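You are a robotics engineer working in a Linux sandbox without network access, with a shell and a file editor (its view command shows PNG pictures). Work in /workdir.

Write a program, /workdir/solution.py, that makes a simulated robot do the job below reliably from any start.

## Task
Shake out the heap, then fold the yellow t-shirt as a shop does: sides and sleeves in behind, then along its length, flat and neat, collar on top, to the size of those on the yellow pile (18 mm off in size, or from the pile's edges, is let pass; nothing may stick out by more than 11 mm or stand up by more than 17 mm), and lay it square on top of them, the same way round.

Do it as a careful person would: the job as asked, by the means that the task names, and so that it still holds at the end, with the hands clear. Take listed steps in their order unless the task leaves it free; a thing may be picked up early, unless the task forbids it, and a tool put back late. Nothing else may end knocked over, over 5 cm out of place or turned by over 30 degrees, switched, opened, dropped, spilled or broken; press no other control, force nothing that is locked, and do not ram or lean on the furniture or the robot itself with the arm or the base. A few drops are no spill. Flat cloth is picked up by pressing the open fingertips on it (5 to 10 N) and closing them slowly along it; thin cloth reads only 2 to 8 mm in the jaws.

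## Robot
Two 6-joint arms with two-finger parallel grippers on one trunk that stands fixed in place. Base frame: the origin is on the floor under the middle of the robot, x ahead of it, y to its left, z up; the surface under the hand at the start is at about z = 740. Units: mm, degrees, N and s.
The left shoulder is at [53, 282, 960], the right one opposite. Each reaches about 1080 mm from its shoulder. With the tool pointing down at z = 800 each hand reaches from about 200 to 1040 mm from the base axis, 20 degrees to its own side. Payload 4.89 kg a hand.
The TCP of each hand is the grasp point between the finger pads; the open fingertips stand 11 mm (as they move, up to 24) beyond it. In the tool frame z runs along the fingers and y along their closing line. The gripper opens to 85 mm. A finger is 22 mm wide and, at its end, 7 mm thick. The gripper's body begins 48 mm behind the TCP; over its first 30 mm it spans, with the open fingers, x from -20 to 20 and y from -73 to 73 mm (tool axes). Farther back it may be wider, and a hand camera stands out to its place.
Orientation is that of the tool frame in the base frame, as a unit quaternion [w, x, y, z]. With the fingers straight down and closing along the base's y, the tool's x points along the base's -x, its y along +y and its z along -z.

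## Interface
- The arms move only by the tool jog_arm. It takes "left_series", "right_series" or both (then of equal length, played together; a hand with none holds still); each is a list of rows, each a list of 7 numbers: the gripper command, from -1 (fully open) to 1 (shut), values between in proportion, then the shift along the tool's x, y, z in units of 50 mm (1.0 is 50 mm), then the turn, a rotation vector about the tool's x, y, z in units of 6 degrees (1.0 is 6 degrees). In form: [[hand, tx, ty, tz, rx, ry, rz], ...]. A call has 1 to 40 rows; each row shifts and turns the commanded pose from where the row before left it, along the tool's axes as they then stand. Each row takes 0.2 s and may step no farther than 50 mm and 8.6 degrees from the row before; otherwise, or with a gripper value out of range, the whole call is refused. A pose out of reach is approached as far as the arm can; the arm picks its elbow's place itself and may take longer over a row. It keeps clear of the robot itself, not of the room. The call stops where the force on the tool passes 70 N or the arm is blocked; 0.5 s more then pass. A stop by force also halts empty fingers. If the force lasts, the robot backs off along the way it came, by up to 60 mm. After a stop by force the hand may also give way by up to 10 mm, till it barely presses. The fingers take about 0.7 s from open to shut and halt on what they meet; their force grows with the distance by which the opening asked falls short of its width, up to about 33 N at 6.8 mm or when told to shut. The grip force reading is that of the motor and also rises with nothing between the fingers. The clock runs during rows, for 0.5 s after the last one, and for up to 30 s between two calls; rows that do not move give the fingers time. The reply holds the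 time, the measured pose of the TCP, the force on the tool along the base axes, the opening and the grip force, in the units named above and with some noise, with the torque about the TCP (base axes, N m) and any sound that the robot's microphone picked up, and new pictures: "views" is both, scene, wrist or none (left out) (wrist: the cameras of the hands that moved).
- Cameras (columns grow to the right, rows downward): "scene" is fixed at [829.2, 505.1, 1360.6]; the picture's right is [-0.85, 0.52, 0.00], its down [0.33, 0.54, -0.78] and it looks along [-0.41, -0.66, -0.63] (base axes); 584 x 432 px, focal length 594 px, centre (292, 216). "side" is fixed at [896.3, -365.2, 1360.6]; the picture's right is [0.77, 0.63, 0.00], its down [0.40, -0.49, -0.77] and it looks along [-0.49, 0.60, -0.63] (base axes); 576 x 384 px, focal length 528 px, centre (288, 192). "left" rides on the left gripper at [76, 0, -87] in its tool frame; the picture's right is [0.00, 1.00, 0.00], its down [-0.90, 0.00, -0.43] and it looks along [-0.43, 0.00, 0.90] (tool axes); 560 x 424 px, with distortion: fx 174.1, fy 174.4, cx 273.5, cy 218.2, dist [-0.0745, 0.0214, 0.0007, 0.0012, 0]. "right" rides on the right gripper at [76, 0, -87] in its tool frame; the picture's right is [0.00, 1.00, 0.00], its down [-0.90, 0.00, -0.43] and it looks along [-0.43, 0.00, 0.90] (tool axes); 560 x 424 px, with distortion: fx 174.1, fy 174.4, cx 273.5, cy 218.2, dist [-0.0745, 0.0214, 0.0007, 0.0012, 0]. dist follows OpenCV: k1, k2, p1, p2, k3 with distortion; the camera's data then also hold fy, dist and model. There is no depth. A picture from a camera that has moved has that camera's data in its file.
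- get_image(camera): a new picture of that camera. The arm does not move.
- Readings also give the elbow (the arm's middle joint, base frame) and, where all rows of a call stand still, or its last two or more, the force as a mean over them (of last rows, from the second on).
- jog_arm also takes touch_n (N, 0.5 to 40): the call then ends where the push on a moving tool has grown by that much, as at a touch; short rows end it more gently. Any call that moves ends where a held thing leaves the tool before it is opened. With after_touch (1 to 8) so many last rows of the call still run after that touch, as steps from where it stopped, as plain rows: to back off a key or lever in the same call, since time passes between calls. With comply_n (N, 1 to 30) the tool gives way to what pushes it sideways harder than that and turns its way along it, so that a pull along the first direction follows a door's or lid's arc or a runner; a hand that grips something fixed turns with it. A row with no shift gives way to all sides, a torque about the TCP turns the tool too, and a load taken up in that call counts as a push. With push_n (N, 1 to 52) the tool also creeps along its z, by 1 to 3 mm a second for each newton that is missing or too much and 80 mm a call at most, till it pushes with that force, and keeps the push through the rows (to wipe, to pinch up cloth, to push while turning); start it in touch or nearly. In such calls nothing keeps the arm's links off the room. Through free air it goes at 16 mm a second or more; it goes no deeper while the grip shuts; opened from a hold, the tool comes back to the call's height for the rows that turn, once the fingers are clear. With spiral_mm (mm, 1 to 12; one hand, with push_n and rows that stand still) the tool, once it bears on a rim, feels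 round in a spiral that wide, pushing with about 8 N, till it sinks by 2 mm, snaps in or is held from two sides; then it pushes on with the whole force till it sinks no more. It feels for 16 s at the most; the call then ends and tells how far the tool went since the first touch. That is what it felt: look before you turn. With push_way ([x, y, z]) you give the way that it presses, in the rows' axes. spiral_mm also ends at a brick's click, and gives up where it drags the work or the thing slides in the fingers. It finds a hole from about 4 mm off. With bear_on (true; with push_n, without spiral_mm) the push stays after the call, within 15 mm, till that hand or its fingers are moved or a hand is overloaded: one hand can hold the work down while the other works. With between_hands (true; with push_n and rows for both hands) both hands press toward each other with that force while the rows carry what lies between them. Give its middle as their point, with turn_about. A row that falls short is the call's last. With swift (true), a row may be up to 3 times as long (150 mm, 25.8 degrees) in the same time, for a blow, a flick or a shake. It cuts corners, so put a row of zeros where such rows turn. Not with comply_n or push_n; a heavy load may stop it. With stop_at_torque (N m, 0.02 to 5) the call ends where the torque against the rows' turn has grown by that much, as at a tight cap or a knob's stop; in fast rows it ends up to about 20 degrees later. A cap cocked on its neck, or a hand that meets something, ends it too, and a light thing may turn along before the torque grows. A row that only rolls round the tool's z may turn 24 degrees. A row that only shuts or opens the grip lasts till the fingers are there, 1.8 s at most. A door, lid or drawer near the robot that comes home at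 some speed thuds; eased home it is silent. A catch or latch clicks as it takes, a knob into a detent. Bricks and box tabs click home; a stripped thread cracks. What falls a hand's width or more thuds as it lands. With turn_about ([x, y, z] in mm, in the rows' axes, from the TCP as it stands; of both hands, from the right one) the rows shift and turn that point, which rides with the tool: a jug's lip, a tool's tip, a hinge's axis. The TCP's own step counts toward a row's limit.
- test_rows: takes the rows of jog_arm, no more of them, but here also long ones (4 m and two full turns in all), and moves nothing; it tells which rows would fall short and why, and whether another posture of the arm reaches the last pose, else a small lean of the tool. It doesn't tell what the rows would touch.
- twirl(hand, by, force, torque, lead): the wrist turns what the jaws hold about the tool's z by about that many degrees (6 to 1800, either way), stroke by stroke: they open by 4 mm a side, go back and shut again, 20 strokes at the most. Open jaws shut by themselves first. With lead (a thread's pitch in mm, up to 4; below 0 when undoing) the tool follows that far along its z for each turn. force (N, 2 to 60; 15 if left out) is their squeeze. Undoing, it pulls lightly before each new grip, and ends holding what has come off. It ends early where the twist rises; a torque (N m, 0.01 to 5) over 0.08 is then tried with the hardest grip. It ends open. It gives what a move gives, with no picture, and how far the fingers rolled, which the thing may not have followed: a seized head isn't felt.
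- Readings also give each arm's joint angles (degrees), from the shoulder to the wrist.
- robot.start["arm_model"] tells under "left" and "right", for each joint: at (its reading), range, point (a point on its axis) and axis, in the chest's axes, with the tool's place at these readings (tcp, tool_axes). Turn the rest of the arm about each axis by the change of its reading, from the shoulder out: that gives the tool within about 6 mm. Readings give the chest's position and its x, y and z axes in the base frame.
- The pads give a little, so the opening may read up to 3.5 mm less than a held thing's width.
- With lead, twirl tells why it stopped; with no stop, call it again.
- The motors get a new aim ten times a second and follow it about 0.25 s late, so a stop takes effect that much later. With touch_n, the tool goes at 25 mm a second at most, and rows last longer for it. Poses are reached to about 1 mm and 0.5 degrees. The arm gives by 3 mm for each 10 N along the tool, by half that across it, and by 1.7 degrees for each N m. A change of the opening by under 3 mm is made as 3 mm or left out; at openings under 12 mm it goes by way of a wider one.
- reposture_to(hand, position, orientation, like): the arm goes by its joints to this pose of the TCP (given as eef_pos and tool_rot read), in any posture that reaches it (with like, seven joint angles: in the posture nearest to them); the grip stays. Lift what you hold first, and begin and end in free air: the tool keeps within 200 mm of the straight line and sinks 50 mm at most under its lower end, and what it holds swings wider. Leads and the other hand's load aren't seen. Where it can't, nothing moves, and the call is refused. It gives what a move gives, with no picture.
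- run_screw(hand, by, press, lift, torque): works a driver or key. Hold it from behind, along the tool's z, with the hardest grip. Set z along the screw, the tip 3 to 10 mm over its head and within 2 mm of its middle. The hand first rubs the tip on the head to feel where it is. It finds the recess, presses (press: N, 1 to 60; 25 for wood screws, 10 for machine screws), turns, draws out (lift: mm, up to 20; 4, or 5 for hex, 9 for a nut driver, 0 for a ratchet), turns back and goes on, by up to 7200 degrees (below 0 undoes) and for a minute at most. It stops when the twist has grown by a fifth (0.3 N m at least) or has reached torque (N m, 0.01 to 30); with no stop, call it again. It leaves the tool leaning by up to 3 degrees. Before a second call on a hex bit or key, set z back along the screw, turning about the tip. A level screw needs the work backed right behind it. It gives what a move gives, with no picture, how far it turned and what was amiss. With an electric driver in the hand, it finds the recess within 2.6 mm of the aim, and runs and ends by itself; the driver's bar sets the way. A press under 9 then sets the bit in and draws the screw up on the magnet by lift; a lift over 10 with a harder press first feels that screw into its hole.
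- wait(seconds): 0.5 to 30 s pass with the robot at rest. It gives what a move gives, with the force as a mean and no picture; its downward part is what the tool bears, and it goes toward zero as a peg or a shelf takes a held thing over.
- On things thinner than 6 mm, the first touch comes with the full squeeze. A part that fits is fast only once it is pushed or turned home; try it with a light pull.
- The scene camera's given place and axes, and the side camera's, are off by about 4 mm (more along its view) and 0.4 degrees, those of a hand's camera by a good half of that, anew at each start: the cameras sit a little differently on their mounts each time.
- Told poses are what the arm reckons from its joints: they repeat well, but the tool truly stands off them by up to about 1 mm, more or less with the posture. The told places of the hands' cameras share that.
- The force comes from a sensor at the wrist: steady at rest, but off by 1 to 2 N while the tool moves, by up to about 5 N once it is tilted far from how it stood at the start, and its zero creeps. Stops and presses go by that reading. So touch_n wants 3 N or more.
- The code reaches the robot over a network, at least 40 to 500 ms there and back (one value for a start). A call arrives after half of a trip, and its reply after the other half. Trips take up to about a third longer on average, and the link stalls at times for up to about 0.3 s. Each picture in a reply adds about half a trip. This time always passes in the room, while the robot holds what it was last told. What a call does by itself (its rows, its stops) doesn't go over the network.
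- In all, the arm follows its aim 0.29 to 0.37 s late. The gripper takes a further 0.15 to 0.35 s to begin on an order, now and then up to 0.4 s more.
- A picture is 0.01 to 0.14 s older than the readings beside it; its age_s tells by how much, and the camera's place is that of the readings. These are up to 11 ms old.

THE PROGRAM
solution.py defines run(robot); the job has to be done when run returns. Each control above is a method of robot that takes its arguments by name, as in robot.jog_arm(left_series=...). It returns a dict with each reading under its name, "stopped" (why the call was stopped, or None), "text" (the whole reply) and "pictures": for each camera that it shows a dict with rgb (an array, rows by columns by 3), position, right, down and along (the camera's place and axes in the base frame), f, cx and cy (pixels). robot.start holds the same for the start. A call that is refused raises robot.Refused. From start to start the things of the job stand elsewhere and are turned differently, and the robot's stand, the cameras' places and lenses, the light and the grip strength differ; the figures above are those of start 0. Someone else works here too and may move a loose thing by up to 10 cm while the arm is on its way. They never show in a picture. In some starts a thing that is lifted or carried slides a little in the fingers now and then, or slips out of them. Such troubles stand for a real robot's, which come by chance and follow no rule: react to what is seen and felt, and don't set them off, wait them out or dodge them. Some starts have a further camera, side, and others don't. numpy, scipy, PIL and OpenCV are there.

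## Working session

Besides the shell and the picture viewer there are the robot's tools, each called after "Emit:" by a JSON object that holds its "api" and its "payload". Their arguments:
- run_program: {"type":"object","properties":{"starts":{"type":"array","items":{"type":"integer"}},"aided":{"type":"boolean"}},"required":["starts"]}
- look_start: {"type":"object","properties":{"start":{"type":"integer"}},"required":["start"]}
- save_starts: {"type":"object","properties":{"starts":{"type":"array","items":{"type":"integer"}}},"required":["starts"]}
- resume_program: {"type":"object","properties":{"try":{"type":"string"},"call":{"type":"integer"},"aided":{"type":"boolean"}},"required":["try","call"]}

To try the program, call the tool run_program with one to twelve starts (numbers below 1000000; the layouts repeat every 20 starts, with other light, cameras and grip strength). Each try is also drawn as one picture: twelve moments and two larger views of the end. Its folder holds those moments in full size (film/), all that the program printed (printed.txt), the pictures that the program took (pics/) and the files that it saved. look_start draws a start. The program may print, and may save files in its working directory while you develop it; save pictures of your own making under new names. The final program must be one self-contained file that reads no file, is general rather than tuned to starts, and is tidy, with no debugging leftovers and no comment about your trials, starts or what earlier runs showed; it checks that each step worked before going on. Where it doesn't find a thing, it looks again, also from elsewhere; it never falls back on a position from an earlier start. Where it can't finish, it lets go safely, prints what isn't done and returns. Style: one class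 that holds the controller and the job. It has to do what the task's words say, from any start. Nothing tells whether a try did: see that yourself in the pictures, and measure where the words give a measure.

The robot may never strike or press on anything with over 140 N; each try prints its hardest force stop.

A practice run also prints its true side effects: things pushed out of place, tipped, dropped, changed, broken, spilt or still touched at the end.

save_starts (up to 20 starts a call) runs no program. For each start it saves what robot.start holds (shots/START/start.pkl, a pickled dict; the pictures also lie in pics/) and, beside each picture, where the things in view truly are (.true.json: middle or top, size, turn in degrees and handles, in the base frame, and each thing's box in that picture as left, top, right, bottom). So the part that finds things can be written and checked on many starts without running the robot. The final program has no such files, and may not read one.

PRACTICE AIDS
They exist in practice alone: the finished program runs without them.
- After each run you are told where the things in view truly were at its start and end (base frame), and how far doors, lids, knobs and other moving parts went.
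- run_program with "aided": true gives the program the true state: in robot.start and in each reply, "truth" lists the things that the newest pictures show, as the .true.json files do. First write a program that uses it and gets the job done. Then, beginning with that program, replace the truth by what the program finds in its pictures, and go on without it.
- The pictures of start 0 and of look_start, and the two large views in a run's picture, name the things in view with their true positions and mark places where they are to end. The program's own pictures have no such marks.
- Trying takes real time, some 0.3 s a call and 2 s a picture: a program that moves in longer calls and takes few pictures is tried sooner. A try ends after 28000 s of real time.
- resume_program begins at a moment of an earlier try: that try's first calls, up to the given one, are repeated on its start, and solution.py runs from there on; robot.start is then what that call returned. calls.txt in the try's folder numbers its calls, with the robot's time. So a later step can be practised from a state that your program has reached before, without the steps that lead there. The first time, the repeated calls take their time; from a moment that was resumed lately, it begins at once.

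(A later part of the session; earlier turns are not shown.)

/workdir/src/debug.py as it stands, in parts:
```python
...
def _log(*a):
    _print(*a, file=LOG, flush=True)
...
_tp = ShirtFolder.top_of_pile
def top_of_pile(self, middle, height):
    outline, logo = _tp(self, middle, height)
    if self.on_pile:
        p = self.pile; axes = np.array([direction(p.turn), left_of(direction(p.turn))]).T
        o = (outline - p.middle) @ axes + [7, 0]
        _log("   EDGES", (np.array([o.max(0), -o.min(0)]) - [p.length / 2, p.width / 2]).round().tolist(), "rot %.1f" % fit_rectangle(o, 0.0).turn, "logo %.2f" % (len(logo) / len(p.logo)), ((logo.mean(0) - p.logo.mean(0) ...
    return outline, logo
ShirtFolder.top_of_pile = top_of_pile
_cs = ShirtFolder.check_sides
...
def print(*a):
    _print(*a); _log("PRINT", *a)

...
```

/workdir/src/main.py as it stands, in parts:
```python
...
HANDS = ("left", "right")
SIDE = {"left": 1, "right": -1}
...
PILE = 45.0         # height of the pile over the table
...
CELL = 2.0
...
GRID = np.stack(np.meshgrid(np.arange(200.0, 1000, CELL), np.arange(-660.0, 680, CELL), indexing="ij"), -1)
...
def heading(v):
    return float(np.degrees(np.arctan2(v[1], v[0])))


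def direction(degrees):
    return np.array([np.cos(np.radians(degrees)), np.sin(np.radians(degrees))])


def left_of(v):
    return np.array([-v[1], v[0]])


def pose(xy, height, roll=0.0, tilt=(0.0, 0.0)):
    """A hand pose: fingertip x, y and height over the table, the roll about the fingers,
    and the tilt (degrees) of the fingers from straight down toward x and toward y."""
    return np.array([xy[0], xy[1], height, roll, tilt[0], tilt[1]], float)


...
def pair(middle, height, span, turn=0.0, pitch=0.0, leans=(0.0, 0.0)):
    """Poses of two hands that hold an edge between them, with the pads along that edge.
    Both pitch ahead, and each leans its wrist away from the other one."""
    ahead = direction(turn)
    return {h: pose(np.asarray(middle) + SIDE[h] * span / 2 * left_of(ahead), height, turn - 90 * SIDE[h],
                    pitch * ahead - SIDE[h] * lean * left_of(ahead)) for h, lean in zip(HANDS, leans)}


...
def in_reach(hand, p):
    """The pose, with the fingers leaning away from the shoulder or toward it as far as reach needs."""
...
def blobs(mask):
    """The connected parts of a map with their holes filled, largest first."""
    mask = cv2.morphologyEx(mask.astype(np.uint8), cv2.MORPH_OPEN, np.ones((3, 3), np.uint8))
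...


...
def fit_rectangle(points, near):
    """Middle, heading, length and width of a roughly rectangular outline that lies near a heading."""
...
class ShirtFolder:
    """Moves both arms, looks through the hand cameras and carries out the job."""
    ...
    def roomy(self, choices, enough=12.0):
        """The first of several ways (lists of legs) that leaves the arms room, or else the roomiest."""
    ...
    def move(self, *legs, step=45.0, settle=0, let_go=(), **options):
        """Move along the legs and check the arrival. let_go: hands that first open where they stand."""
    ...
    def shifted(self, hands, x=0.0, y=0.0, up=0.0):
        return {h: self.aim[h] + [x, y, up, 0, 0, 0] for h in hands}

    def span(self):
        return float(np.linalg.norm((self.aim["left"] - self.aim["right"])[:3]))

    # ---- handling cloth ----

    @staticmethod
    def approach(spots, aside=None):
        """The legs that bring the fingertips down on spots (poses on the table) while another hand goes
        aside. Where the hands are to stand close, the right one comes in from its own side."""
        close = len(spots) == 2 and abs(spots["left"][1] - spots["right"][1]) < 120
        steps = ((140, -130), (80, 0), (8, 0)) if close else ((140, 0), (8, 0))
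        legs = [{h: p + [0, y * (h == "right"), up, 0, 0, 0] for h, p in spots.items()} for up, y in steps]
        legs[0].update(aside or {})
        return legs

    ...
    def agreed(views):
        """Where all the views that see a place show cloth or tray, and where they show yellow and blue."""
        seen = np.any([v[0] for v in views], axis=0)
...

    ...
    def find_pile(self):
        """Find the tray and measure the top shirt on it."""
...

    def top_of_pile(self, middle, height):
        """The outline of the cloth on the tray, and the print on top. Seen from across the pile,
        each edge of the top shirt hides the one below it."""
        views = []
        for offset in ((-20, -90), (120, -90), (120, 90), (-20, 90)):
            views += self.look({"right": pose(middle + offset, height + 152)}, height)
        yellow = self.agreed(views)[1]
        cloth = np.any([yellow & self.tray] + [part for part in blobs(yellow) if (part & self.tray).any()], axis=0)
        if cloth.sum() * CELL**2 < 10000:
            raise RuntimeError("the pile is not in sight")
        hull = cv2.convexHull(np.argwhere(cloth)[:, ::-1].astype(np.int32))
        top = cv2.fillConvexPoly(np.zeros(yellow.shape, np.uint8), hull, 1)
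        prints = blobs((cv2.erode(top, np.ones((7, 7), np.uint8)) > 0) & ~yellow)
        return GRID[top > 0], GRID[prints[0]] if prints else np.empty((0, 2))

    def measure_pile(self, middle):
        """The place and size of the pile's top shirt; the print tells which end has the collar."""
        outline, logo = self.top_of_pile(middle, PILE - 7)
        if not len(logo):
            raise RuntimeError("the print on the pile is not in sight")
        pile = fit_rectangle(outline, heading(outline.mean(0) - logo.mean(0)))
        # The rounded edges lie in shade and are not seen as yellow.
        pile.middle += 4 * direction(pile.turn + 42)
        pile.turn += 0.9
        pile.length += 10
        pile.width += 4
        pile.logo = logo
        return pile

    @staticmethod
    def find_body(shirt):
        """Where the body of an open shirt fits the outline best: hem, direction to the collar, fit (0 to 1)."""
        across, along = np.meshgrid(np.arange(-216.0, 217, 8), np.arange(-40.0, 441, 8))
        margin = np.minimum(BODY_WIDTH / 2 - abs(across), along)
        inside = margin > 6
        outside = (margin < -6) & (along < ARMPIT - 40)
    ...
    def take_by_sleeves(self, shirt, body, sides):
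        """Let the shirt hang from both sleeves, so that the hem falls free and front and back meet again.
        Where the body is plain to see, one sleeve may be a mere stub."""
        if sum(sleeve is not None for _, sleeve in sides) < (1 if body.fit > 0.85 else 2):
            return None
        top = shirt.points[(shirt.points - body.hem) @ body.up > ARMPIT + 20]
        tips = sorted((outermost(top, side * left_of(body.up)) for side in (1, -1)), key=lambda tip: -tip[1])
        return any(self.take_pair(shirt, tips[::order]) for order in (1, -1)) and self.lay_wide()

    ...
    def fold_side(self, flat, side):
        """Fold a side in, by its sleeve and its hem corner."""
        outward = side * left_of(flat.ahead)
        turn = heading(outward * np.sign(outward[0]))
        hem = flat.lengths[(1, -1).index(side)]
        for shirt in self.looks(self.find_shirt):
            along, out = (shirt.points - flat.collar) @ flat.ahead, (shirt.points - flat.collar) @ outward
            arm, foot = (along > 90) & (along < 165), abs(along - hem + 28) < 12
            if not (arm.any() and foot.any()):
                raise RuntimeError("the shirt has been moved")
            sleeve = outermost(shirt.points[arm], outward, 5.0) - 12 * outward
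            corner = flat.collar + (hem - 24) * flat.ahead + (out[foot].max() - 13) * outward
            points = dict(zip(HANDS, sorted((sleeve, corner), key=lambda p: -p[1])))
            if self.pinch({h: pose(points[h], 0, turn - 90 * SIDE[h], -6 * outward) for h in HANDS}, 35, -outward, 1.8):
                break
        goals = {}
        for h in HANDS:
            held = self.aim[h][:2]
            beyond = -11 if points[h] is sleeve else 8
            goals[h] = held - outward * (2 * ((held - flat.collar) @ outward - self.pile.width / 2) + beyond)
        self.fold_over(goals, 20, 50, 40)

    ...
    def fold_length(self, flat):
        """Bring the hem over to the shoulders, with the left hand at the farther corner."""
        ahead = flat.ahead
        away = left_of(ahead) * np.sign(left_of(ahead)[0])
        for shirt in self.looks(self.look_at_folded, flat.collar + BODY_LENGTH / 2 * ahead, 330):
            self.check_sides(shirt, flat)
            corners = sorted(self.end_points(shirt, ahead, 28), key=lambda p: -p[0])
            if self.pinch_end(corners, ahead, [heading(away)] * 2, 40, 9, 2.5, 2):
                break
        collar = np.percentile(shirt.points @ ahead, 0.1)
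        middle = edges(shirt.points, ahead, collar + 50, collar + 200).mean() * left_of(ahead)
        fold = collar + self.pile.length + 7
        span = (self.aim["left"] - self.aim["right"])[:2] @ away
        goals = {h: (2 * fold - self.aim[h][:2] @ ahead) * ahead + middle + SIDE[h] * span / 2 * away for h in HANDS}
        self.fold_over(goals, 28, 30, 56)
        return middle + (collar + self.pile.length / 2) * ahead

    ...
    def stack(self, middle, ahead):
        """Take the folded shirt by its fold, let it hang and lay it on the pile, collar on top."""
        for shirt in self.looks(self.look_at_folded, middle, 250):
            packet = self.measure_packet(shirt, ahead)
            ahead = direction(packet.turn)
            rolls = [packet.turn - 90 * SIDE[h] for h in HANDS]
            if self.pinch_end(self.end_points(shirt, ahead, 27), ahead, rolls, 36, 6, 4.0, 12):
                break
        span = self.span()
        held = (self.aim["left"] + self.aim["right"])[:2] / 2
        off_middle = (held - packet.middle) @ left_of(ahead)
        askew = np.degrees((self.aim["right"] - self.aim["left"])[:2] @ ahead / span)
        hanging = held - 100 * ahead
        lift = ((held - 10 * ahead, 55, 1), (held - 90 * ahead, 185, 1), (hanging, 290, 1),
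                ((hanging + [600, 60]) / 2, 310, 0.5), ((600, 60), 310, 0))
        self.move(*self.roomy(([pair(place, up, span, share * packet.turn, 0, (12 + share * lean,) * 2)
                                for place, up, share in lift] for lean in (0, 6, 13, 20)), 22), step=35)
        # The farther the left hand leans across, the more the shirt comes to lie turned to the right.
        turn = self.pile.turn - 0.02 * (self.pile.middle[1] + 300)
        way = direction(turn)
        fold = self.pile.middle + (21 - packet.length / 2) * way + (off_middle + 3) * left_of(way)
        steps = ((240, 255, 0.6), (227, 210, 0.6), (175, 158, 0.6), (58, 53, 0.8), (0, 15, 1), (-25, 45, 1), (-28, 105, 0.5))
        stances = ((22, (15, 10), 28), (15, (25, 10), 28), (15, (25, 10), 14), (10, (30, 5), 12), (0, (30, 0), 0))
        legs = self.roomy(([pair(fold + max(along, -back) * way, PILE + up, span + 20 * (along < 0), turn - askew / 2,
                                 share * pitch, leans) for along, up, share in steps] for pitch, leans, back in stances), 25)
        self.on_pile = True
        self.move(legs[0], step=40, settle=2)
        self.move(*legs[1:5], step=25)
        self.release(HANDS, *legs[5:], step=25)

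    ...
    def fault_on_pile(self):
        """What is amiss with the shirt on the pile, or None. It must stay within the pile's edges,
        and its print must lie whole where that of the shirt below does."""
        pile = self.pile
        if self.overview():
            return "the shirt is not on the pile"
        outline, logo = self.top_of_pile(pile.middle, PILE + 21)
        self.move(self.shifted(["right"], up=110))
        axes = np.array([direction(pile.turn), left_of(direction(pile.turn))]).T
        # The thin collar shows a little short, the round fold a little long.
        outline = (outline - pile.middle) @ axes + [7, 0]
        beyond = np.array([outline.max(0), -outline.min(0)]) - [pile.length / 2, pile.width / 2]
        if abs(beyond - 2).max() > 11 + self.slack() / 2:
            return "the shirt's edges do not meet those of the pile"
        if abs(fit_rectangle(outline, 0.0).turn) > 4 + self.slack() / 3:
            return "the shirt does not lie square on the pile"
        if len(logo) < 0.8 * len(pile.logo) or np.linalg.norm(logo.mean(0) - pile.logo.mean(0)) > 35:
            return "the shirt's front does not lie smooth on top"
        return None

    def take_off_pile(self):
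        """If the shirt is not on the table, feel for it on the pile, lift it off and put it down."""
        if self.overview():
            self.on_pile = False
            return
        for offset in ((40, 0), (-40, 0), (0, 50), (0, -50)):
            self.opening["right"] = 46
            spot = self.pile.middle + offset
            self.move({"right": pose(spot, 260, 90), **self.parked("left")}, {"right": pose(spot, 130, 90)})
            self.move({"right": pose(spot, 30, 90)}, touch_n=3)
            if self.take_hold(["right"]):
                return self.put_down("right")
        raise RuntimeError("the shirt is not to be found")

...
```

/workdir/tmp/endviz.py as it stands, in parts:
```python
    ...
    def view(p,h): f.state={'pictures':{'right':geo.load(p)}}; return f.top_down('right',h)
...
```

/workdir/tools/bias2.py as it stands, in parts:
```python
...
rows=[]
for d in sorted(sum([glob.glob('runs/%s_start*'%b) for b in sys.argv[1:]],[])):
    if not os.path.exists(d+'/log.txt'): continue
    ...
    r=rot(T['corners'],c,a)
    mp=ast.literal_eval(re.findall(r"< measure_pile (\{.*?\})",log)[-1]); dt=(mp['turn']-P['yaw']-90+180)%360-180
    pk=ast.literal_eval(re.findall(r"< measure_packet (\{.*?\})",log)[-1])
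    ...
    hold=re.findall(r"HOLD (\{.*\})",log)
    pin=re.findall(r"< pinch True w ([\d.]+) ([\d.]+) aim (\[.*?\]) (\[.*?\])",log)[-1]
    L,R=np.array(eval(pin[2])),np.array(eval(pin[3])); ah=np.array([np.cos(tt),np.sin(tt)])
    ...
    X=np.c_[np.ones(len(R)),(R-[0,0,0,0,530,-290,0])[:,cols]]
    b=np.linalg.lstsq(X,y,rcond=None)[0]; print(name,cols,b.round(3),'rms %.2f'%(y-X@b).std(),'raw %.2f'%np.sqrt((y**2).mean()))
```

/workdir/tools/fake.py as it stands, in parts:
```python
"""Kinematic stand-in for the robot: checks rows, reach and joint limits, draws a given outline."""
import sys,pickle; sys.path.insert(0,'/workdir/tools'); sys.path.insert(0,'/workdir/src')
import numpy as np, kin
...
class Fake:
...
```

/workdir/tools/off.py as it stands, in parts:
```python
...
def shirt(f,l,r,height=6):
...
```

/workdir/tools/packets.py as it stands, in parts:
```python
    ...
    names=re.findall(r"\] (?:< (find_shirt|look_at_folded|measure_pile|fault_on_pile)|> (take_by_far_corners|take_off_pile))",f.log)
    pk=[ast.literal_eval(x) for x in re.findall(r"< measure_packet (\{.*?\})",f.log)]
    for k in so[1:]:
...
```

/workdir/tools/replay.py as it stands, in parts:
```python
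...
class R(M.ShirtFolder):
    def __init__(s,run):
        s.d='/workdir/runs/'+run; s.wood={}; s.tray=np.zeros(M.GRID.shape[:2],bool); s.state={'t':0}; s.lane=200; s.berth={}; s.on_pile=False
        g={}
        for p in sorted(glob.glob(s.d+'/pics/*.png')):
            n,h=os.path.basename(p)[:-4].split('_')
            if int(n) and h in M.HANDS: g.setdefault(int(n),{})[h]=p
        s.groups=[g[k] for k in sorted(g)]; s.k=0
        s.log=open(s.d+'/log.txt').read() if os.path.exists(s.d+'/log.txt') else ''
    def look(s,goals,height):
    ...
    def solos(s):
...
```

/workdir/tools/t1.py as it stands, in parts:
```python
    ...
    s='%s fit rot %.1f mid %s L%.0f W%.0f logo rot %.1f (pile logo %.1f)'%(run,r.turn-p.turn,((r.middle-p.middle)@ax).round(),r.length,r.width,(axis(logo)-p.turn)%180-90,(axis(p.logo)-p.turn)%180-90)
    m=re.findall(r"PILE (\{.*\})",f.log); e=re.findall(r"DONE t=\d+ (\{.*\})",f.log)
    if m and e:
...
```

View /workdir/tmp/f1.png

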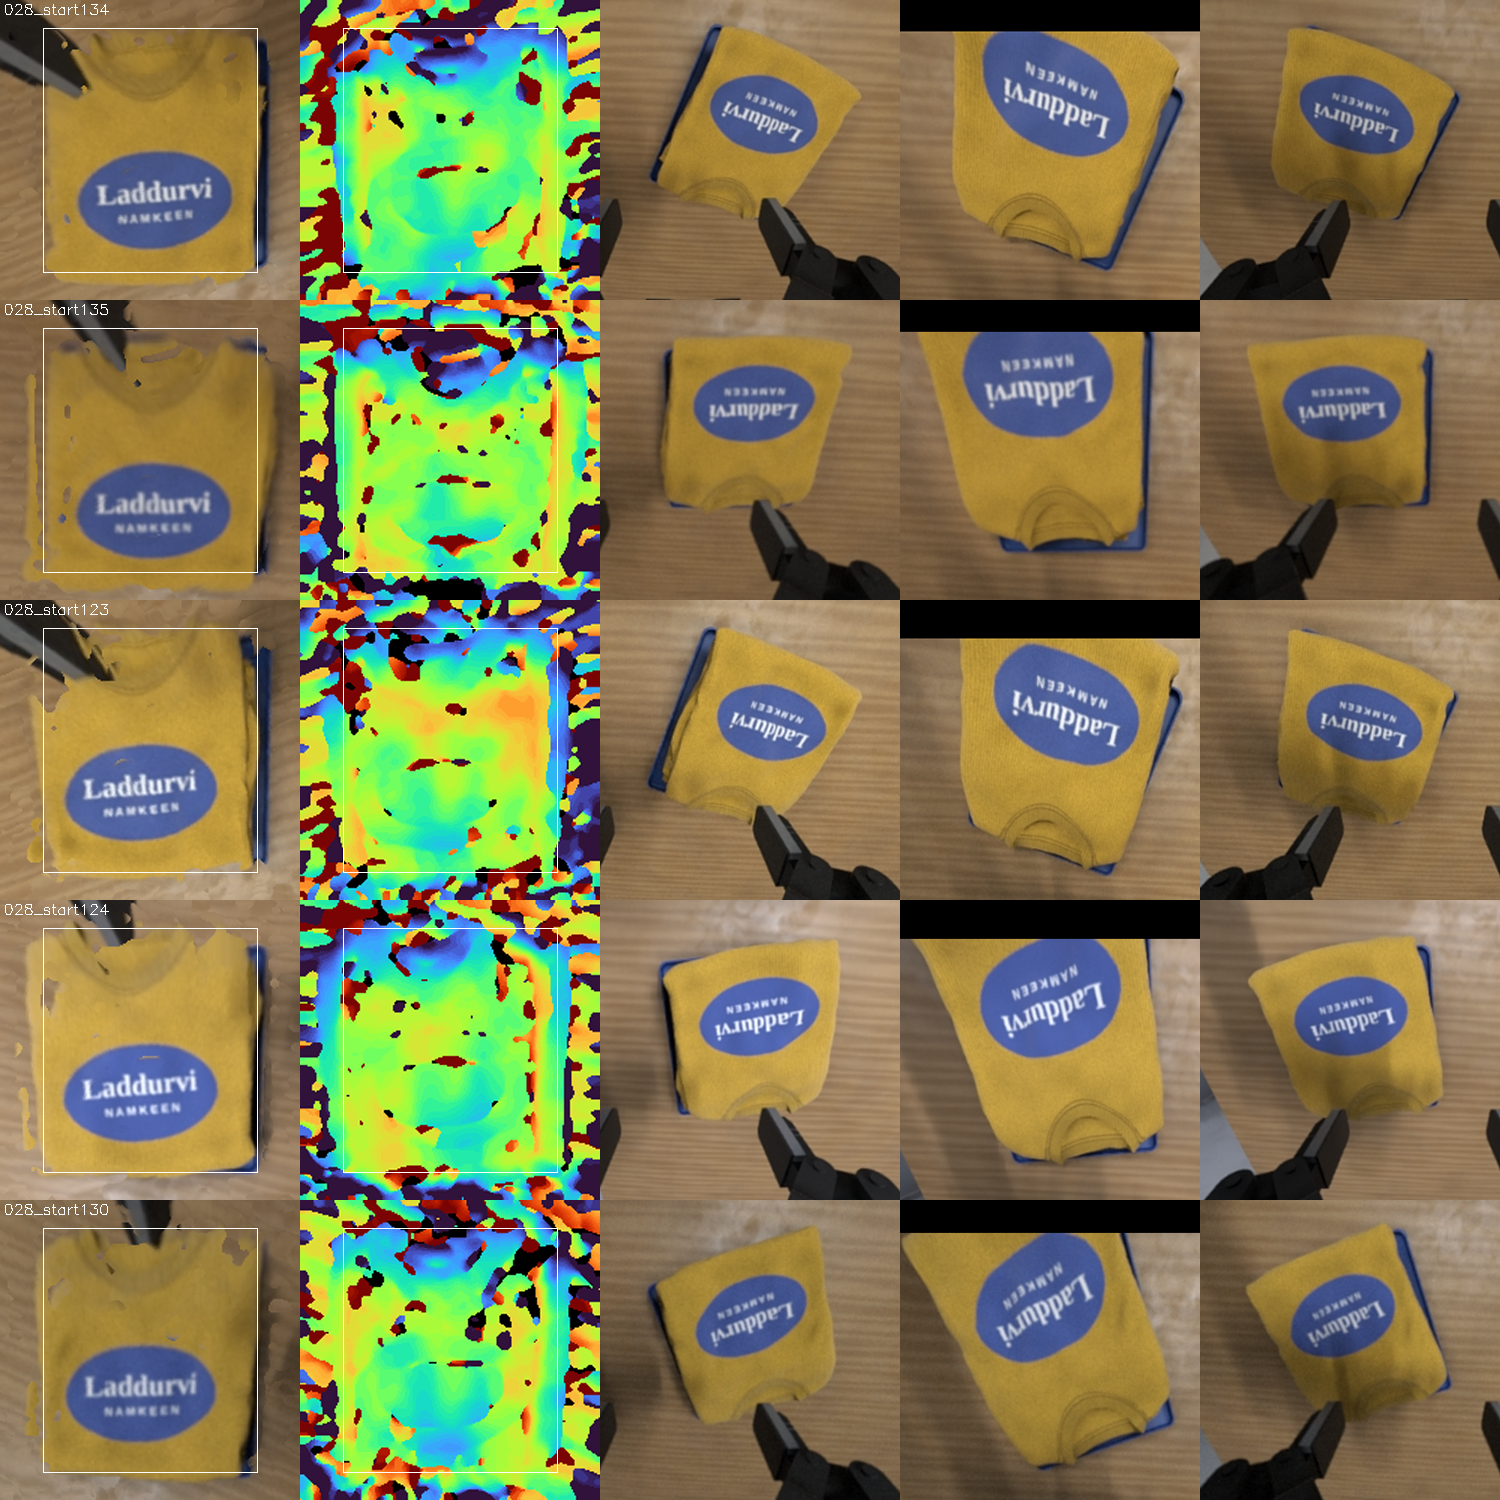

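View /workdir/runs/028_start134/film.png

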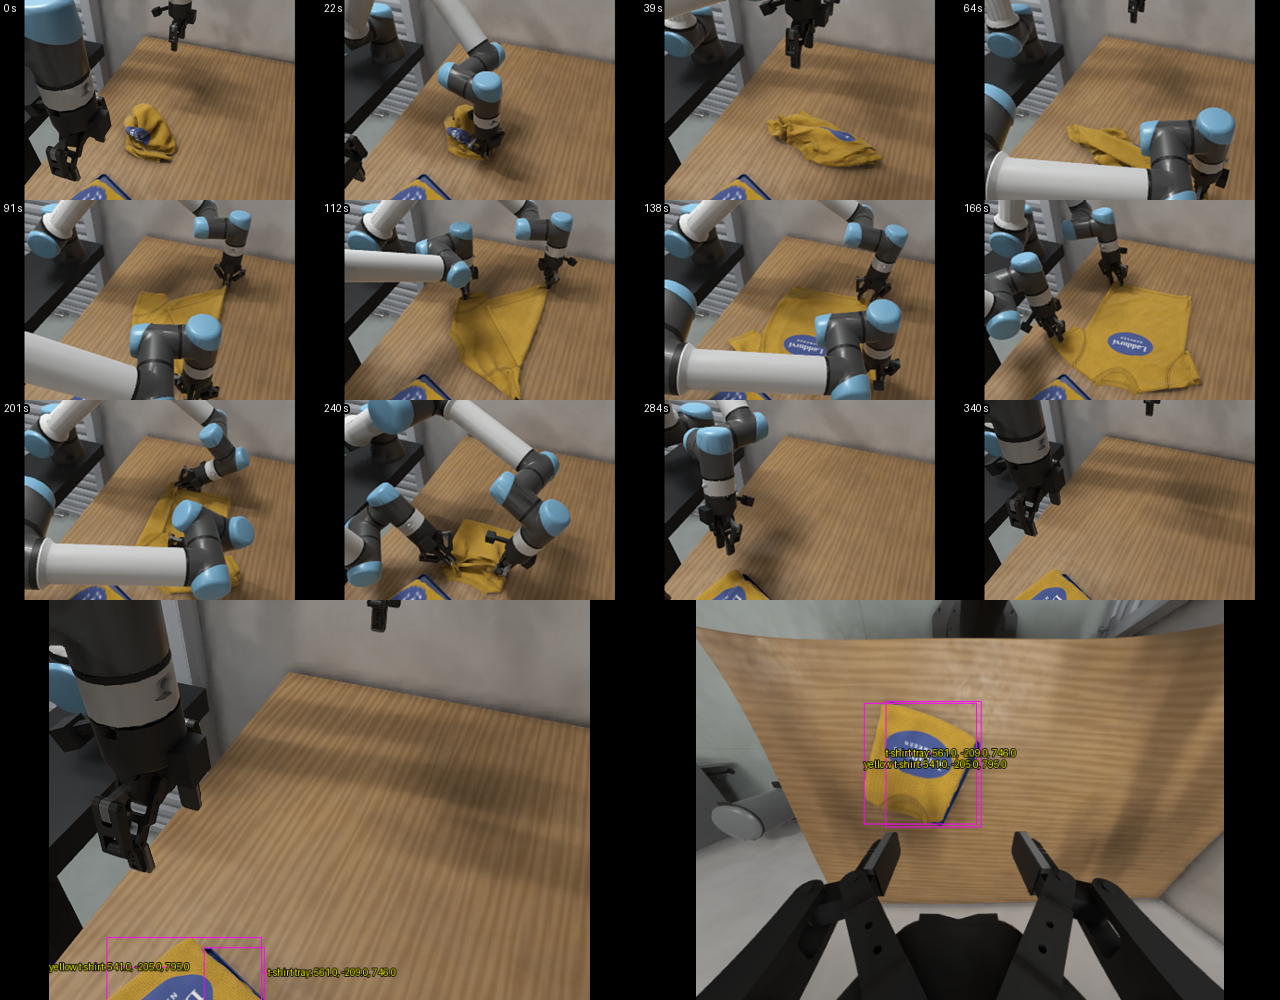

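```bash
cd /workdir && cat > tools/bias3.py <<'EOF'
import sys,re,ast,glob,os,numpy as np
sys.path.insert(0,'/workdir/tools')
from fake import *
import main as M
from main import *
f=ShirtFolder(Fake(10))
rows=[]
for d in sorted(sum([glob.glob('runs/%s_start*'%b) for b in sys.argv[1:]],[])):
    log=open(d+'/log.txt').read()
    m=re.findall(r"PILE (\{.*\})",log); e=re.findall(r"< fault_on_pile .*? (\{.*\})",log)
    if not m or not e: continue
    P=ast.literal_eval(m[0]); T=ast.literal_eval(e[0])
    if P['centre'][2]<770: continue
    log=log[:log.index('< fault_on_pile')]
    c=np.array(P['centre'][:2]); t=P['yaw']+90; a=direction(t); l=left_of(a)
    K=(np.array(T['corners'])[:,:2]-c)@np.array([a,l]).T; N=(np.array(T['neck'])[:2]-c)@np.array([a,l]).T
    q={(k[0]>0,k[1]>0):k for k in K}
    if len(q)<4: continue
    fl,fr,cl,cr=q[(False,True)],q[(False,False)],q[(True,True)],q[(True,False)]
    mp=ast.literal_eval(re.findall(r"< measure_pile (\{.*?\})",log)[-1]); pk=ast.literal_eval(re.findall(r"< measure_packet (\{.*?\})",log)[-1])
    pin=re.findall(r"< pinch True w ([\d.]+) ([\d.]+) aim (\[.*?\]) (\[.*?\])",log)[-1]
    L,R=np.array(eval(pin[2])),np.array(eval(pin[3])); ah=direction(pk['turn']); span=np.linalg.norm(L-R)
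    ask=np.degrees((R-L)[:2]@ah/span); off=((L+R)[:2]/2-pk['middle'])@left_of(ah)
    new=int(d[5:8])>=28; mid=np.array(mp['middle'])
    turn=mp['turn']-(0.02*(mid[1]+300) if new else 0); way=direction(turn); hturn=turn-ask*(0.5 if new else 1)
    fold=mid+(18+3*new-pk['length']/2)*way+(off+3*new)*left_of(way)
    steps = ((240, 255, 0.6), (227, 210, 0.6), (175, 158, 0.6), (58, 53, 0.8), (0, 15, 1), (-25, 45, 1), (-28, 105, 0.5))
    stances = ((22, (15, 10), 28), (15, (25, 10), 28), (15, (25, 10), 14), (10, (30, 5), 12), (0, (30, 0), 0))
    f.aim=pair((600,60),310,span,0,0,(12,12))
    ch=[[pair(fold + max(along, -back) * way, PILE + up, span + 20 * (along < 0), hturn, share * pitch, leans) for along, up, share in steps] for pitch, leans, back in stances]
    legs=f.roomy(ch,25); k=[i for i,x in enumerate(ch) if x is legs][0]
    T4=lambda j:{h:(in_reach(h,legs[j][h])[4:]@np.array([a,l]).T).round() for h in HANDS}
    base=fold-off*left_of(way)+(pk['length']/2-18)*way   # commanded middle
    cm=(base-c)@np.array([a,l]).T; dt=(turn-t+180)%360-180; dh=(hturn-t+180)%360-180
    latF,latC=(fl[1]+fr[1])/2,(cl[1]+cr[1]+2*N[1])/4
    rows.append([latF-cm[1]+np.radians(dt)*110,latC-cm[1]-np.radians(dt)*110,(fl[0]+fr[0])/2-cm[0]+pk['length']/2,N[0]-cm[0]-pk['length']/2,c[0]-540,c[1]+300,ask,dh-dt,k,(t+180)%360-180,pk['turn']>0,off])
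    print(d[5:].ljust(13),c,'t%4.0f'%((t+180)%360-180),'st',k,'touch',*T4(1).values(),'end',*T4(4).values(),'ask%5.1f off%3.0f'%(ask,off),'res',np.round(rows[-1][:4]))
R=np.array(rows); np.save('tmp/bias.npy',R)
for j,name in enumerate(('latFold','latCollar','alongFold','alongNeck')):
  for cols in ([],[4],[4,5],[4,6],[4,5,6],[4,5,6,7],[4,6,9],[4,6,10],[4,6,11]):
    X=np.c_[np.ones(len(R)),R[:,cols]]; b=np.linalg.lstsq(X,R[:,j],rcond=None)[0]; print(name,cols,b.round(3),'rms %.2f'%(R[:,j]-X@b).std())
EOF
python tools/bias3.py 026 027 028
```

```text
026_start82   [ 604. -212.] t -20 st 0 touch [ 14. -15.] [13. 10.] end [ 22. -14.] [22. 11.] ask -1.4 off -4 res [-3.  1.  5. -4.]
026_start83   [ 590. -294.] t -21 st 0 touch [ 17. -16.] [13. 10.] end [ 22. -15.] [22. 10.] ask -1.6 off  0 res [ -8. -11.   3.   3.]
026_start84   [ 559. -413.] t   7 st 0 touch [ 15. -21.] [14.  9.] end [ 21. -17.] [23.  8.] ask  2.4 off -1 res [ 0. -6. -1. -7.]
026_start89   [ 509. -320.] t -12 st 0 touch [ 12. -16.] [14.  9.] end [ 21. -16.] [11.  4.] ask  3.0 off  1 res [-3. -6. -2. -3.]
026_start90   [ 585. -333.] t  21 st 0 touch [ 13. -16.] [14.  9.] end [ 21. -16.] [22.  9.] ask  1.0 off -1 res [-8.  3. -6. -1.]
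026_start93   [ 561. -200.] t  -8 st 0 touch [ 13. -15.] [13. 10.] end [ 22. -15.] [22. 10.] ask -0.8 off -2 res [-8. -5.  1.  1.]
026_start95   [ 453. -290.] t   2 st 0 touch [ 12. -16.] [14.  9.] end [ 21. -16.] [4. 7.] ask  2.2 off -2 res [ -2.  -3.  -4. -13.]
026_start96   [ 596. -387.] t -12 st 0 touch [ 26. -26.] [14.  9.] end [ 21. -16.] [23.  9.] ask  2.7 off -1 res [ 5. -5.  1. -4.]
026_start98   [ 514. -237.] t  10 st 0 touch [ 13. -15.] [13. 10.] end [ 22. -15.] [20. 10.] ask -1.6 off  3 res [ 1.  9. -3.  5.]
026_start99   [ 616. -324.] t -11 st 0 touch [ 18. -18.] [13. 10.] end [ 22. -15.] [22. 10.] ask -2.3 off -4 res [ -7.   9.  -4. -14.]
027_start100  [ 446. -317.] t -11 st 0 touch [ 11. -16.] [14.  8.] end [ 20. -17.] [ 1. -1.] ask  4.7 off  2 res [ 0. -4. -9.  0.]
027_start101  [ 459. -290.] t -23 st 0 touch [ 12. -16.] [14.  9.] end [ 21. -17.] [ 9. -4.] ask  3.2 off  1 res [-0. -8. -6. -8.]
027_start102  [ 607. -213.] t -20 st 0 touch [ 13. -15.] [13. 10.] end [ 22. -15.] [22. 10.] ask -0.9 off -1 res [-6.  5. -6. -6.]
027_start105  [ 535. -290.] t  10 st 0 touch [ 13. -16.] [14.  9.] end [ 21. -16.] [22.  9.] ask  0.5 off -1 res [ -5. -11.  -3.   2.]
027_start106  [ 562. -319.] t  21 st 0 touch [ 13. -15.] [13. 10.] end [ 22. -15.] [22. 10.] ask -1.0 off  1 res [  5. -11.  -5.  -3.]
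027_start107  [ 486. -304.] t -15 st 0 touch [ 13. -16.] [14.  9.] end [ 21. -16.] [7. 1.] ask  0.8 off -2 res [ 3.  2. -3. -3.]
027_start111  [ 428. -338.] t  16 st 4 touch [ -1. -30.] [0. 0.] end [ -1. -30.] [0. 0.] ask  0.3 off -0 res [  2. -16.  -3.  -0.]
027_start113  [ 559. -200.] t  -8 st 0 touch [ 12. -16.] [14.  9.] end [ 21. -17.] [23.  8.] ask  3.8 off  4 res [-0. -5. -1. -2.]
027_start117  [ 464. -269.] t   7 st 0 touch [ 12. -16.] [14.  9.] end [ 21. -17.] [8. 7.] ask  3.8 off -0 res [ 0.  1. -7. -8.]
028_start123  [ 590. -295.] t -21 st 0 touch [ 17. -17.] [13. 10.] end [ 22. -15.] [22. 10.] ask  1.1 off -0 res [-3. 17. -8. -5.]
028_start124  [ 562. -413.] t   7 st 0 touch [ 14. -16.] [13. 10.] end [ 22. -15.] [22. 10.] ask  0.2 off  0 res [ 0. 16. -2. -4.]
028_start128  [ 559. -364.] t  25 st 1 touch [ 10. -25.] [ 9. 10.] end [ 16. -24.] [15. 11.] ask  0.6 off  1 res [ 4. -1. -5. -1.]
028_start130  [ 585. -334.] t  21 st 0 touch [ 13. -15.] [13. 10.] end [ 22. -15.] [22. 10.] ask  1.5 off  3 res [ 7.  3. -4. -1.]
028_start131  [ 428. -339.] t  16 st 4 touch [  0. -30.] [0. 0.] end [  0. -30.] [0. 0.] ask -1.1 off  1 res [ 7. -8. -7.  0.]
028_start134  [ 555. -209.] t -23 st 0 touch [ 13. -15.] [13. 10.] end [ 22. -15.] [22. 10.] ask -2.3 off -4 res [-7. -0.  1. -1.]
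028_start135  [ 455. -291.] t   1 st 0 touch [ 13. -16.] [14.  9.] end [ 21. -16.] [4. 6.] ask  4.4 off  1 res [  6.  -1.  -9. -13.]
028_start136  [ 596. -388.] t -11 st 0 touch [ 23. -22.] [13. 10.] end [ 22. -15.] [22. 10.] ask  3.3 off -1 res [ -3.  -3. -11. -15.]
028_start138  [ 517. -237.] t  10 st 0 touch [ 12. -16.] [14.  9.] end [ 21. -16.] [19.  9.] ask  3.0 off -2 res [ 1. 12. -2.  2.]
028_start139  [ 618. -325.] t -11 st 0 touch [ 18. -18.] [13. 10.] end [ 22. -15.] [22. 10.] ask -0.5 off -1 res [-3.  4. -7. -0.]
latFold [] [-0.84] rms 4.45
latFold [4] [-0.907 -0.031] rms 4.03
latFold [4, 5] [-0.95  -0.032 -0.027] rms 3.69
latFold [4, 6] [-1.313 -0.025  0.423] rms 3.95
latFold [4, 5, 6] [-1.177 -0.029 -0.025  0.239] rms 3.67
latFold [4, 5, 6, 7] [-1.173 -0.032 -0.025  1.64   1.716] rms 3.56
latFold [4, 6, 9] [-1.124 -0.017  0.486  0.128] rms 3.47
latFold [4, 6, 10] [ 1.552 -0.024  0.707 -4.146] rms 3.58
latFold [4, 6, 11] [-0.631 -0.021  0.109  1.031] rms 3.48
latCollar [] [-0.797] rms 7.89
latCollar [4] [-0.698  0.046] rms 7.39
latCollar [4, 5] [-0.683  0.046  0.009] rms 7.37
latCollar [4, 6] [-0.86   0.049  0.168] rms 7.38
latCollar [4, 5, 6] [-0.921  0.05   0.011  0.25 ] rms 7.35
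latCollar [4, 5, 6, 7] [-0.913  0.042  0.012  3.227  3.646] rms 7.10
latCollar [4, 6, 9] [-0.873  0.048  0.164 -0.008] rms 7.38
latCollar [4, 6, 10] [ 0.155  0.049  0.269 -1.469] rms 7.36
latCollar [4, 6, 11] [-1.137  0.047  0.296 -0.418] rms 7.34
alongFold [] [-3.642] rms 3.75
alongFold [4] [-3.603  0.018] rms 3.59
alongFold [4, 5] [-3.572  0.019  0.02 ] rms 3.39
alongFold [4, 6] [-3.004  0.009 -0.623] rms 3.39
alongFold [4, 5, 6] [-3.09   0.011  0.016 -0.508] rms 3.26
alongFold [4, 5, 6, 7] [-3.094  0.016  0.016 -1.972 -1.793] rms 3.12
alongFold [4, 6, 9] [-3.068  0.007 -0.645 -0.043] rms 3.33
alongFold [4, 6, 10] [-5.523  0.008 -0.873  3.644] rms 3.05
alongFold [4, 6, 11] [-3.151  0.008 -0.556 -0.222] rms 3.36
alongNeck [] [-3.508] rms 5.10
alongNeck [4] [-3.51e+00 -1.00e-03] rms 5.10
alongNeck [4, 5] [-3.477 -0.     0.02 ] rms 4.95
alongNeck [4, 6] [-2.586 -0.014 -0.96 ] rms 4.76
alongNeck [4, 5, 6] [-2.662 -0.012  0.014 -0.858] rms 4.69
alongNeck [4, 5, 6, 7] [-2.666 -0.008  0.014 -2.378 -1.862] rms 4.59
alongNeck [4, 6, 9] [-2.481 -0.01  -0.926  0.07 ] rms 4.64
alongNeck [4, 6, 10] [-0.294 -0.013 -0.733 -3.315] rms 4.56
alongNeck [4, 6, 11] [-1.724 -0.008 -1.357  1.301] rms 4.13
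```

```bash
cd /workdir && cat > tools/t4.py <<'EOF'
from replay import *
import cv2
A=[]
for run in sys.argv[1:]:
    f=R(run); so=f.solos()
    e=re.findall(r"< fault_on_pile .*? (\{.*\})",f.log); m=re.findall(r"PILE (\{.*\})",f.log)
    if len(so)<3 or not e or not m or run.endswith('122'): continue
    f.find_pile(); f.k=so[1]-1; f.find_pile(); p=f.pile
    ax=np.array([M.direction(p.turn),M.left_of(M.direction(p.turn))]).T
    f.k=so[2]; o,logo=f.top_of_pile(p.middle,M.PILE+21); o=(o-p.middle)@ax
    f.k=so[2]; V=[];D=[]
    for _ in range(4):
        v=f.look({'right':0},M.PILE+10)[0]; V.append(v); D.append(np.where(v[0],np.linalg.norm(M.GRID-f.state['pictures']['right']['position'][:2],axis=2),1e4))
    y=np.choose(np.argmin(D,0),[v[1] for v in V]); part=[b for b in M.blobs(y) if (b&f.tray).any()][0]
    q=(M.GRID[part]-p.middle)@ax
    T=ast.literal_eval(e[0]); K=(np.array(T['corners']+[T['neck']])[:,:2]-p.middle)@ax
    ex=lambda z: np.r_[z.max(0),-z.min(0)]-[122,107.5,122,107.5]
    print(run,'across',ex(o).round(),'plumb',ex(q).round(),'truth',ex(K).round(),'rot %.1f %.1f'%(M.fit_rectangle(o,0.).turn,M.fit_rectangle(q,0.).turn)); A.append([ex(o),ex(q),ex(K)])
A=np.array(A); print('across-truth',(A[:,0]-A[:,2]).mean(0).round(1),(A[:,0]-A[:,2]).std(0).round(1)); print('plumb-truth',(A[:,1]-A[:,2]).mean(0).round(1),(A[:,1]-A[:,2]).std(0).round(1))
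EOF
cd tools && python t4.py $(ls ../runs | grep -E '^02[678]')
```

```text
026_start82 across [-15. -16.   6.   1.] plumb [-0. -6.  6.  2.] truth [ -8. -13.  -6.  -5.] rot 0.0 -0.5
026_start83 across [ -7. -14.   6.  12.] plumb [ 7. -6.  7. 15.] truth [  0. -15.  -5.  11.] rot -2.0 -2.6
026_start84 across [-4. -7.  4. -3.] plumb [ 6. -6.  5. -1.] truth [-10. -15.   1.  -9.] rot 0.8 0.2
026_start89 across [-10. -12.  12.   7.] plumb [ 5. -6. 14. 12.] truth [ -6. -14.   7.   4.] rot -2.5 -1.8
026_start90 across [-6. -3. 16.  6.] plumb [ 4. -3. 17.  8.] truth [-5. -3.  3.  2.] rot -0.4 0.8
026_start93 across [-7. -8. 11.  2.] plumb [ 5. -4. 12.  4.] truth [ -1. -13.   2.  -1.] rot -0.1 -0.9
026_start95 across [-25.  -8.  13.  -1.] plumb [-13.  -7.  14.   2.] truth [-19. -12.   3.  -3.] rot 0.5 -0.3
026_start96 across [-16. -10.   9.   1.] plumb [-2. -5. 11.  4.] truth [-9. -8.  3. -3.] rot -3.1 -1.5
026_start98 across [-10.  -7.   4.  -9.] plumb [ 6. -3.  6. -1.] truth [ -1.   1.   1. -15.] rot 1.2 -2.3
026_start99 across [-13.  -2.  11.   3.] plumb [ 0.  3. 11.  4.] truth [-15.  -8.   4.   1.] rot 2.2 1.6
027_start100 across [-12.  -4.  11.   4.] plumb [-1. -3. 13. 12.] truth [-6. -8.  6.  9.] rot -2.6 -2.2
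027_start101 across [-20.  -4.   6.   6.] plumb [-5. -2.  8. 12.] truth [-14.  -7.   1.   8.] rot -2.1 -4.0
027_start102 across [-12.  -3.   7.  -3.] plumb [ 2.  4. 11. -1.] truth [ -9. -11.   6.  -4.] rot 2.5 1.7
027_start105 across [-6. -1.  9. 13.] plumb [ 6.  3. 10. 16.] truth [ 2. -3.  7. 11.] rot -1.7 -0.8
027_start106 across [-7.  3. 15.  8.] plumb [ 5. 11. 16. 14.] truth [-2. -5. 12. 12.] rot -2.9 -0.9
027_start107 across [-15.   1.   9.   1.] plumb [-2.  1. 11.  8.] truth [-5.  3.  5. -3.] rot -0.5 0.2
027_start111 across [-16.  -5.  12.   8.] plumb [ 4. -4. 13. 21.] truth [-3. -5.  9. 14.] rot -6.8 -6.4
027_start113 across [-13.   0.  15.  -2.] plumb [ 2.  1. 17.  5.] truth [-4. -5.  2.  2.] rot -0.9 -0.3
027_start117 across [-15.   1.  14.   4.] plumb [-4.  1. 16.  6.] truth [-12.  -3.  10.   1.] rot -0.8 -0.5
028_start123 across [-6.  4.  9. -7.] plumb [10. 12. 10.  0.] truth [-4. 14.  7. -8.] rot 1.3 2.4
028_start124 across [-12.   6.  10.  -2.] plumb [ 5. 17. 12.  4.] truth [-4. 19.  8. -0.] rot 2.1 1.8
028_start128 across [-11.  -2.   3.  -1.] plumb [ 6. -0.  7.  4.] truth [-4.  2. -0. -8.] rot -0.4 -0.0
028_start130 across [-10.   7.   9.  -2.] plumb [ 7. 10. 11.  4.] truth [-0.  5. -1. -5.] rot -1.1 0.9
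028_start131 across [-14.   7.  16.  13.] plumb [ 2.  7. 18. 14.] truth [ 1.  5.  3. 10.] rot -4.9 -3.6
028_start134 across [-11.  -8.   8.   1.] plumb [ 9. -3. 11.  6.] truth [ 0. -5. -4. -5.] rot -1.0 -2.9
028_start135 across [-18.  -1.  14.  11.] plumb [-7. -0. 16. 17.] truth [-12.   5.   8.   6.] rot -3.1 -4.1
028_start136 across [-16.  -1.  17.   0.] plumb [-4.  2. 20.  2.] truth [-14.  -8.  16.  -1.] rot 3.0 2.1
028_start138 across [-7.  4.  6. -5.] plumb [ 7. 11.  7.  5.] truth [  2.   6.  -4. -13.] rot 0.4 -0.0
028_start139 across [-12.  -2.  11.  -2.] plumb [ 7.  4. 13.  0.] truth [ 0. -4. 11. -3.] rot 1.1 1.0
across-truth [-6.4  0.7  6.2  2. ] [4.4 5.3 4.1 3.5]
plumb-truth [7.8 4.6 7.9 6.8] [3.4 5.3 3.9 4. ]
```

```bash
cd /workdir && python - <<'EOF'
p='src/main.py'; s=open(p).read()
def rep(a,b):
    global s
    assert s.count(a)==1,(s.count(a),a); s=s.replace(a,b)
rep('''        # The farther the left hand leans across, the more the shirt comes to lie turned to the right.
        turn = self.pile.turn - 0.02 * (self.pile.middle[1] + 300)
''','''        # Near its shoulder the right hand cannot lean as the left one does, which turns the shirt.
        turn = self.pile.turn - 0.02 * (self.pile.middle[0] - 550)
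''')
rep("(21 - packet.length / 2) * way + (off_middle + 3) * left_of(way)","(24 - packet.length / 2) * way + off_middle * left_of(way)")
rep("turn - askew / 2,","turn - 0.7 * askew,")
rep("(1 if body.fit > 0.85 else 2)","(1 if body.fit > 0.8 else 2)")
rep('''        goals = {h: (2 * fold - self.aim[h][:2] @ ahead) * ahead + middle + SIDE[h] * span / 2 * away for h in HANDS}
''','''        goals = {}
        for h in HANDS:
            # An edge that is held at a slant falls outward.
            inset = 11 * abs(direction(self.aim[h][3]) @ ahead)
            goals[h] = (2 * fold - self.aim[h][:2] @ ahead) * ahead + middle + (2 + SIDE[h] * (span / 2 - inset)) * away
''')
a=s.index("    def top_of_pile("); b=s.index("    @staticmethod\n    def find_body")
s=s[:a]+'''    def top_of_pile(self, middle, height):
        """The cloth on the tray. Seen from across the pile, each edge of the top shirt hides the one below it:
        that gives its outline and its print. Seen from straight above, all that juts out shows: the rim."""
        views, distances = [], []
        for offset in ((-20, -90), (120, -90), (120, 90), (-20, 90)):
            views += self.look({"right": pose(middle + offset, height + 152)}, height)
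            eye = self.state["pictures"]["right"]["position"][:2]
            distances.append(np.where(views[-1][0], np.linalg.norm(GRID - eye, axis=2), np.inf))
        on_tray = lambda yellow: np.any([yellow & self.tray] + [b for b in blobs(yellow) if (b & self.tray).any()], axis=0)
        yellow = self.agreed(views)[1]
        cloth = on_tray(yellow)
        if cloth.sum() * CELL**2 < 10000:
            raise RuntimeError("the pile is not in sight")
        hull = cv2.convexHull(np.argwhere(cloth)[:, ::-1].astype(np.int32))
        top = cv2.fillConvexPoly(np.zeros(yellow.shape, np.uint8), hull, 1)
        prints = blobs((cv2.erode(top, np.ones((7, 7), np.uint8)) > 0) & ~yellow)
        plumb = blobs(on_tray(np.choose(np.argmin(distances, axis=0), [view[1] for view in views])))
        return SimpleNamespace(outline=GRID[top > 0], rim=GRID[np.any([cloth] + plumb, axis=0)],
                               logo=GRID[prints[0]] if prints else np.empty((0, 2)))

    def measure_pile(self, middle):
        """The place and size of the pile's top shirt; the print tells which end has the collar."""
        top = self.top_of_pile(middle, PILE - 7)
        if not len(top.logo):
            raise RuntimeError("the print on the pile is not in sight")
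        pile = fit_rectangle(top.outline, heading(top.outline.mean(0) - top.logo.mean(0)))
        # The rounded edges lie in shade and are not seen as yellow.
        pile.middle += 4 * direction(pile.turn + 42)
        pile.turn += 0.9
        pile.length += 10
        pile.width += 4
        pile.logo = top.logo
        return pile

'''+s[b:]
a=s.index("        outline, logo = self.top_of_pile(pile.middle, PILE + 21)"); b=s.index("    def take_off_pile")
s=s[:a]+'''        top = self.top_of_pile(pile.middle, PILE + 21)
        self.move(self.shifted(["right"], up=110))
        axes = np.array([direction(pile.turn), left_of(direction(pile.turn))]).T
        half, slack = np.array([pile.length, pile.width]) / 2, self.slack()
        if (abs((top.rim - pile.middle) @ axes) - half).max() > 18 + slack / 2:
            return "the shirt juts out over the pile"
        # From across the pile the thin collar shows a little short, the round fold a little long.
        outline = (top.outline - pile.middle) @ axes + [7, 0]
        if (half - np.array([outline.max(0), -outline.min(0)])).max() > 9 + slack / 2:
            return "the shirt does not reach the edges of the pile"
        if abs(fit_rectangle(outline, 0.0).turn) > 4 + slack / 3:
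            return "the shirt does not lie square on the pile"
        if len(top.logo) < 0.8 * len(pile.logo) or np.linalg.norm(top.logo.mean(0) - pile.logo.mean(0)) > 40:
            return "the shirt's front does not lie smooth on top"
        return None

'''+s[b:]
open(p,'w').write(s)
p='src/debug.py'; s=open(p).read()
rep("    outline, logo = _tp(self, middle, height)\n","    top = _tp(self, middle, height); outline, logo = top.outline, top.logo\n")
rep("    return outline, logo\n","        o = (top.rim - p.middle) @ axes; _log('   RIM', (np.array([o.max(0), -o.min(0)]) - [p.length / 2, p.width / 2]).round().tolist())\n    return top\n")
open(p,'w').write(s)
EOF
cat > tools/t5.py <<'EOF'
"""Replays the final check of each run."""
from replay import *
for run in sys.argv[1:]:
    f=R(run); so=f.solos()
    if len(so)<3 or run=='028_start122': continue
    f.find_pile(); f.k=so[1]-1; f.find_pile(); p=f.pile; f.state['t']=350
    ax=np.array([M.direction(p.turn),M.left_of(M.direction(p.turn))]).T
    f.k=so[2]; t=f.top_of_pile(p.middle,M.PILE+21); ex=lambda z: (np.r_[z.max(0),-z.min(0)]-np.tile([p.length/2,p.width/2],2)).round()
    f.k=so[2]-1
    print(run,'rim',ex((t.rim-p.middle)@ax),'across',ex((t.outline-p.middle)@ax+[7,0]),'pile %.0f %.0f'%(p.length,p.width),f.fault_on_pile())
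EOF
cd tools && python t5.py $(ls ../runs | grep -E '^02[78]')
```

```text
027_start100 rim [ 1.  0. 17. 13.] across [-1. -1.  8.  7.] pile 236 209 None
027_start101 rim [-2.  2. 13. 16.] across [-8.  0.  4.  9.] pile 235 208 None
027_start102 rim [ 5.  8. 15.  4.] across [-0.  2.  5.  1.] pile 235 207 None
027_start105 rim [ 6.  2. 11. 16.] across [ 3.  0.  4. 14.] pile 241 213 None
027_start106 rim [ 5. 10. 17. 14.] across [ 2.  4. 10.  9.] pile 240 213 None
027_start107 rim [-1.  4. 13. 11.] across [-5.  4.  5.  3.] pile 238 209 None
027_start111 rim [ 4. -0. 16. 23.] across [-5. -2.  9. 11.] pile 236 209 the shirt juts out over the pile
027_start113 rim [ 3.  3. 17.  6.] across [-3.  2. 11.  1.] pile 238 211 None
027_start114 rim [-0.  4. 23. 10.] across [-5.  1. 16. 10.] pile 238 210 the shirt juts out over the pile
027_start117 rim [-5.  2. 17.  7.] across [-6.  3. 10.  5.] pile 239 211 None
028_start123 rim [10. 13. 13.  3.] across [ 3.  7.  5. -5.] pile 239 210 None
028_start124 rim [ 6. 18. 12.  7.] across [-2.  9.  6.  1.] pile 238 210 None
028_start128 rim [ 7.  2. 12.  7.] across [1. 1. 1. 3.] pile 235 208 None
028_start130 rim [10. 10. 15.  5.] across [ 1.  9.  6. -0.] pile 236 211 None
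028_start131 rim [ 0.  8. 18. 14.] across [-5.  8. 10. 14.] pile 241 214 the shirt does not lie square on the pile
028_start134 rim [10.  0. 14.  8.] across [-0. -5.  5.  4.] pile 237 209 None
028_start135 rim [-6.  0. 17. 16.] across [-8.  0. 10. 13.] pile 238 212 None
028_start136 rim [-4.  4. 23.  5.] across [-5.  2. 14.  3.] pile 236 209 the shirt juts out over the pile
028_start138 rim [ 8. 12. 10.  7.] across [ 3.  7.  3. -2.] pile 237 209 None
028_start139 rim [ 8.  6. 15.  3.] across [-1.  1.  8.  0.] pile 236 210 None
```

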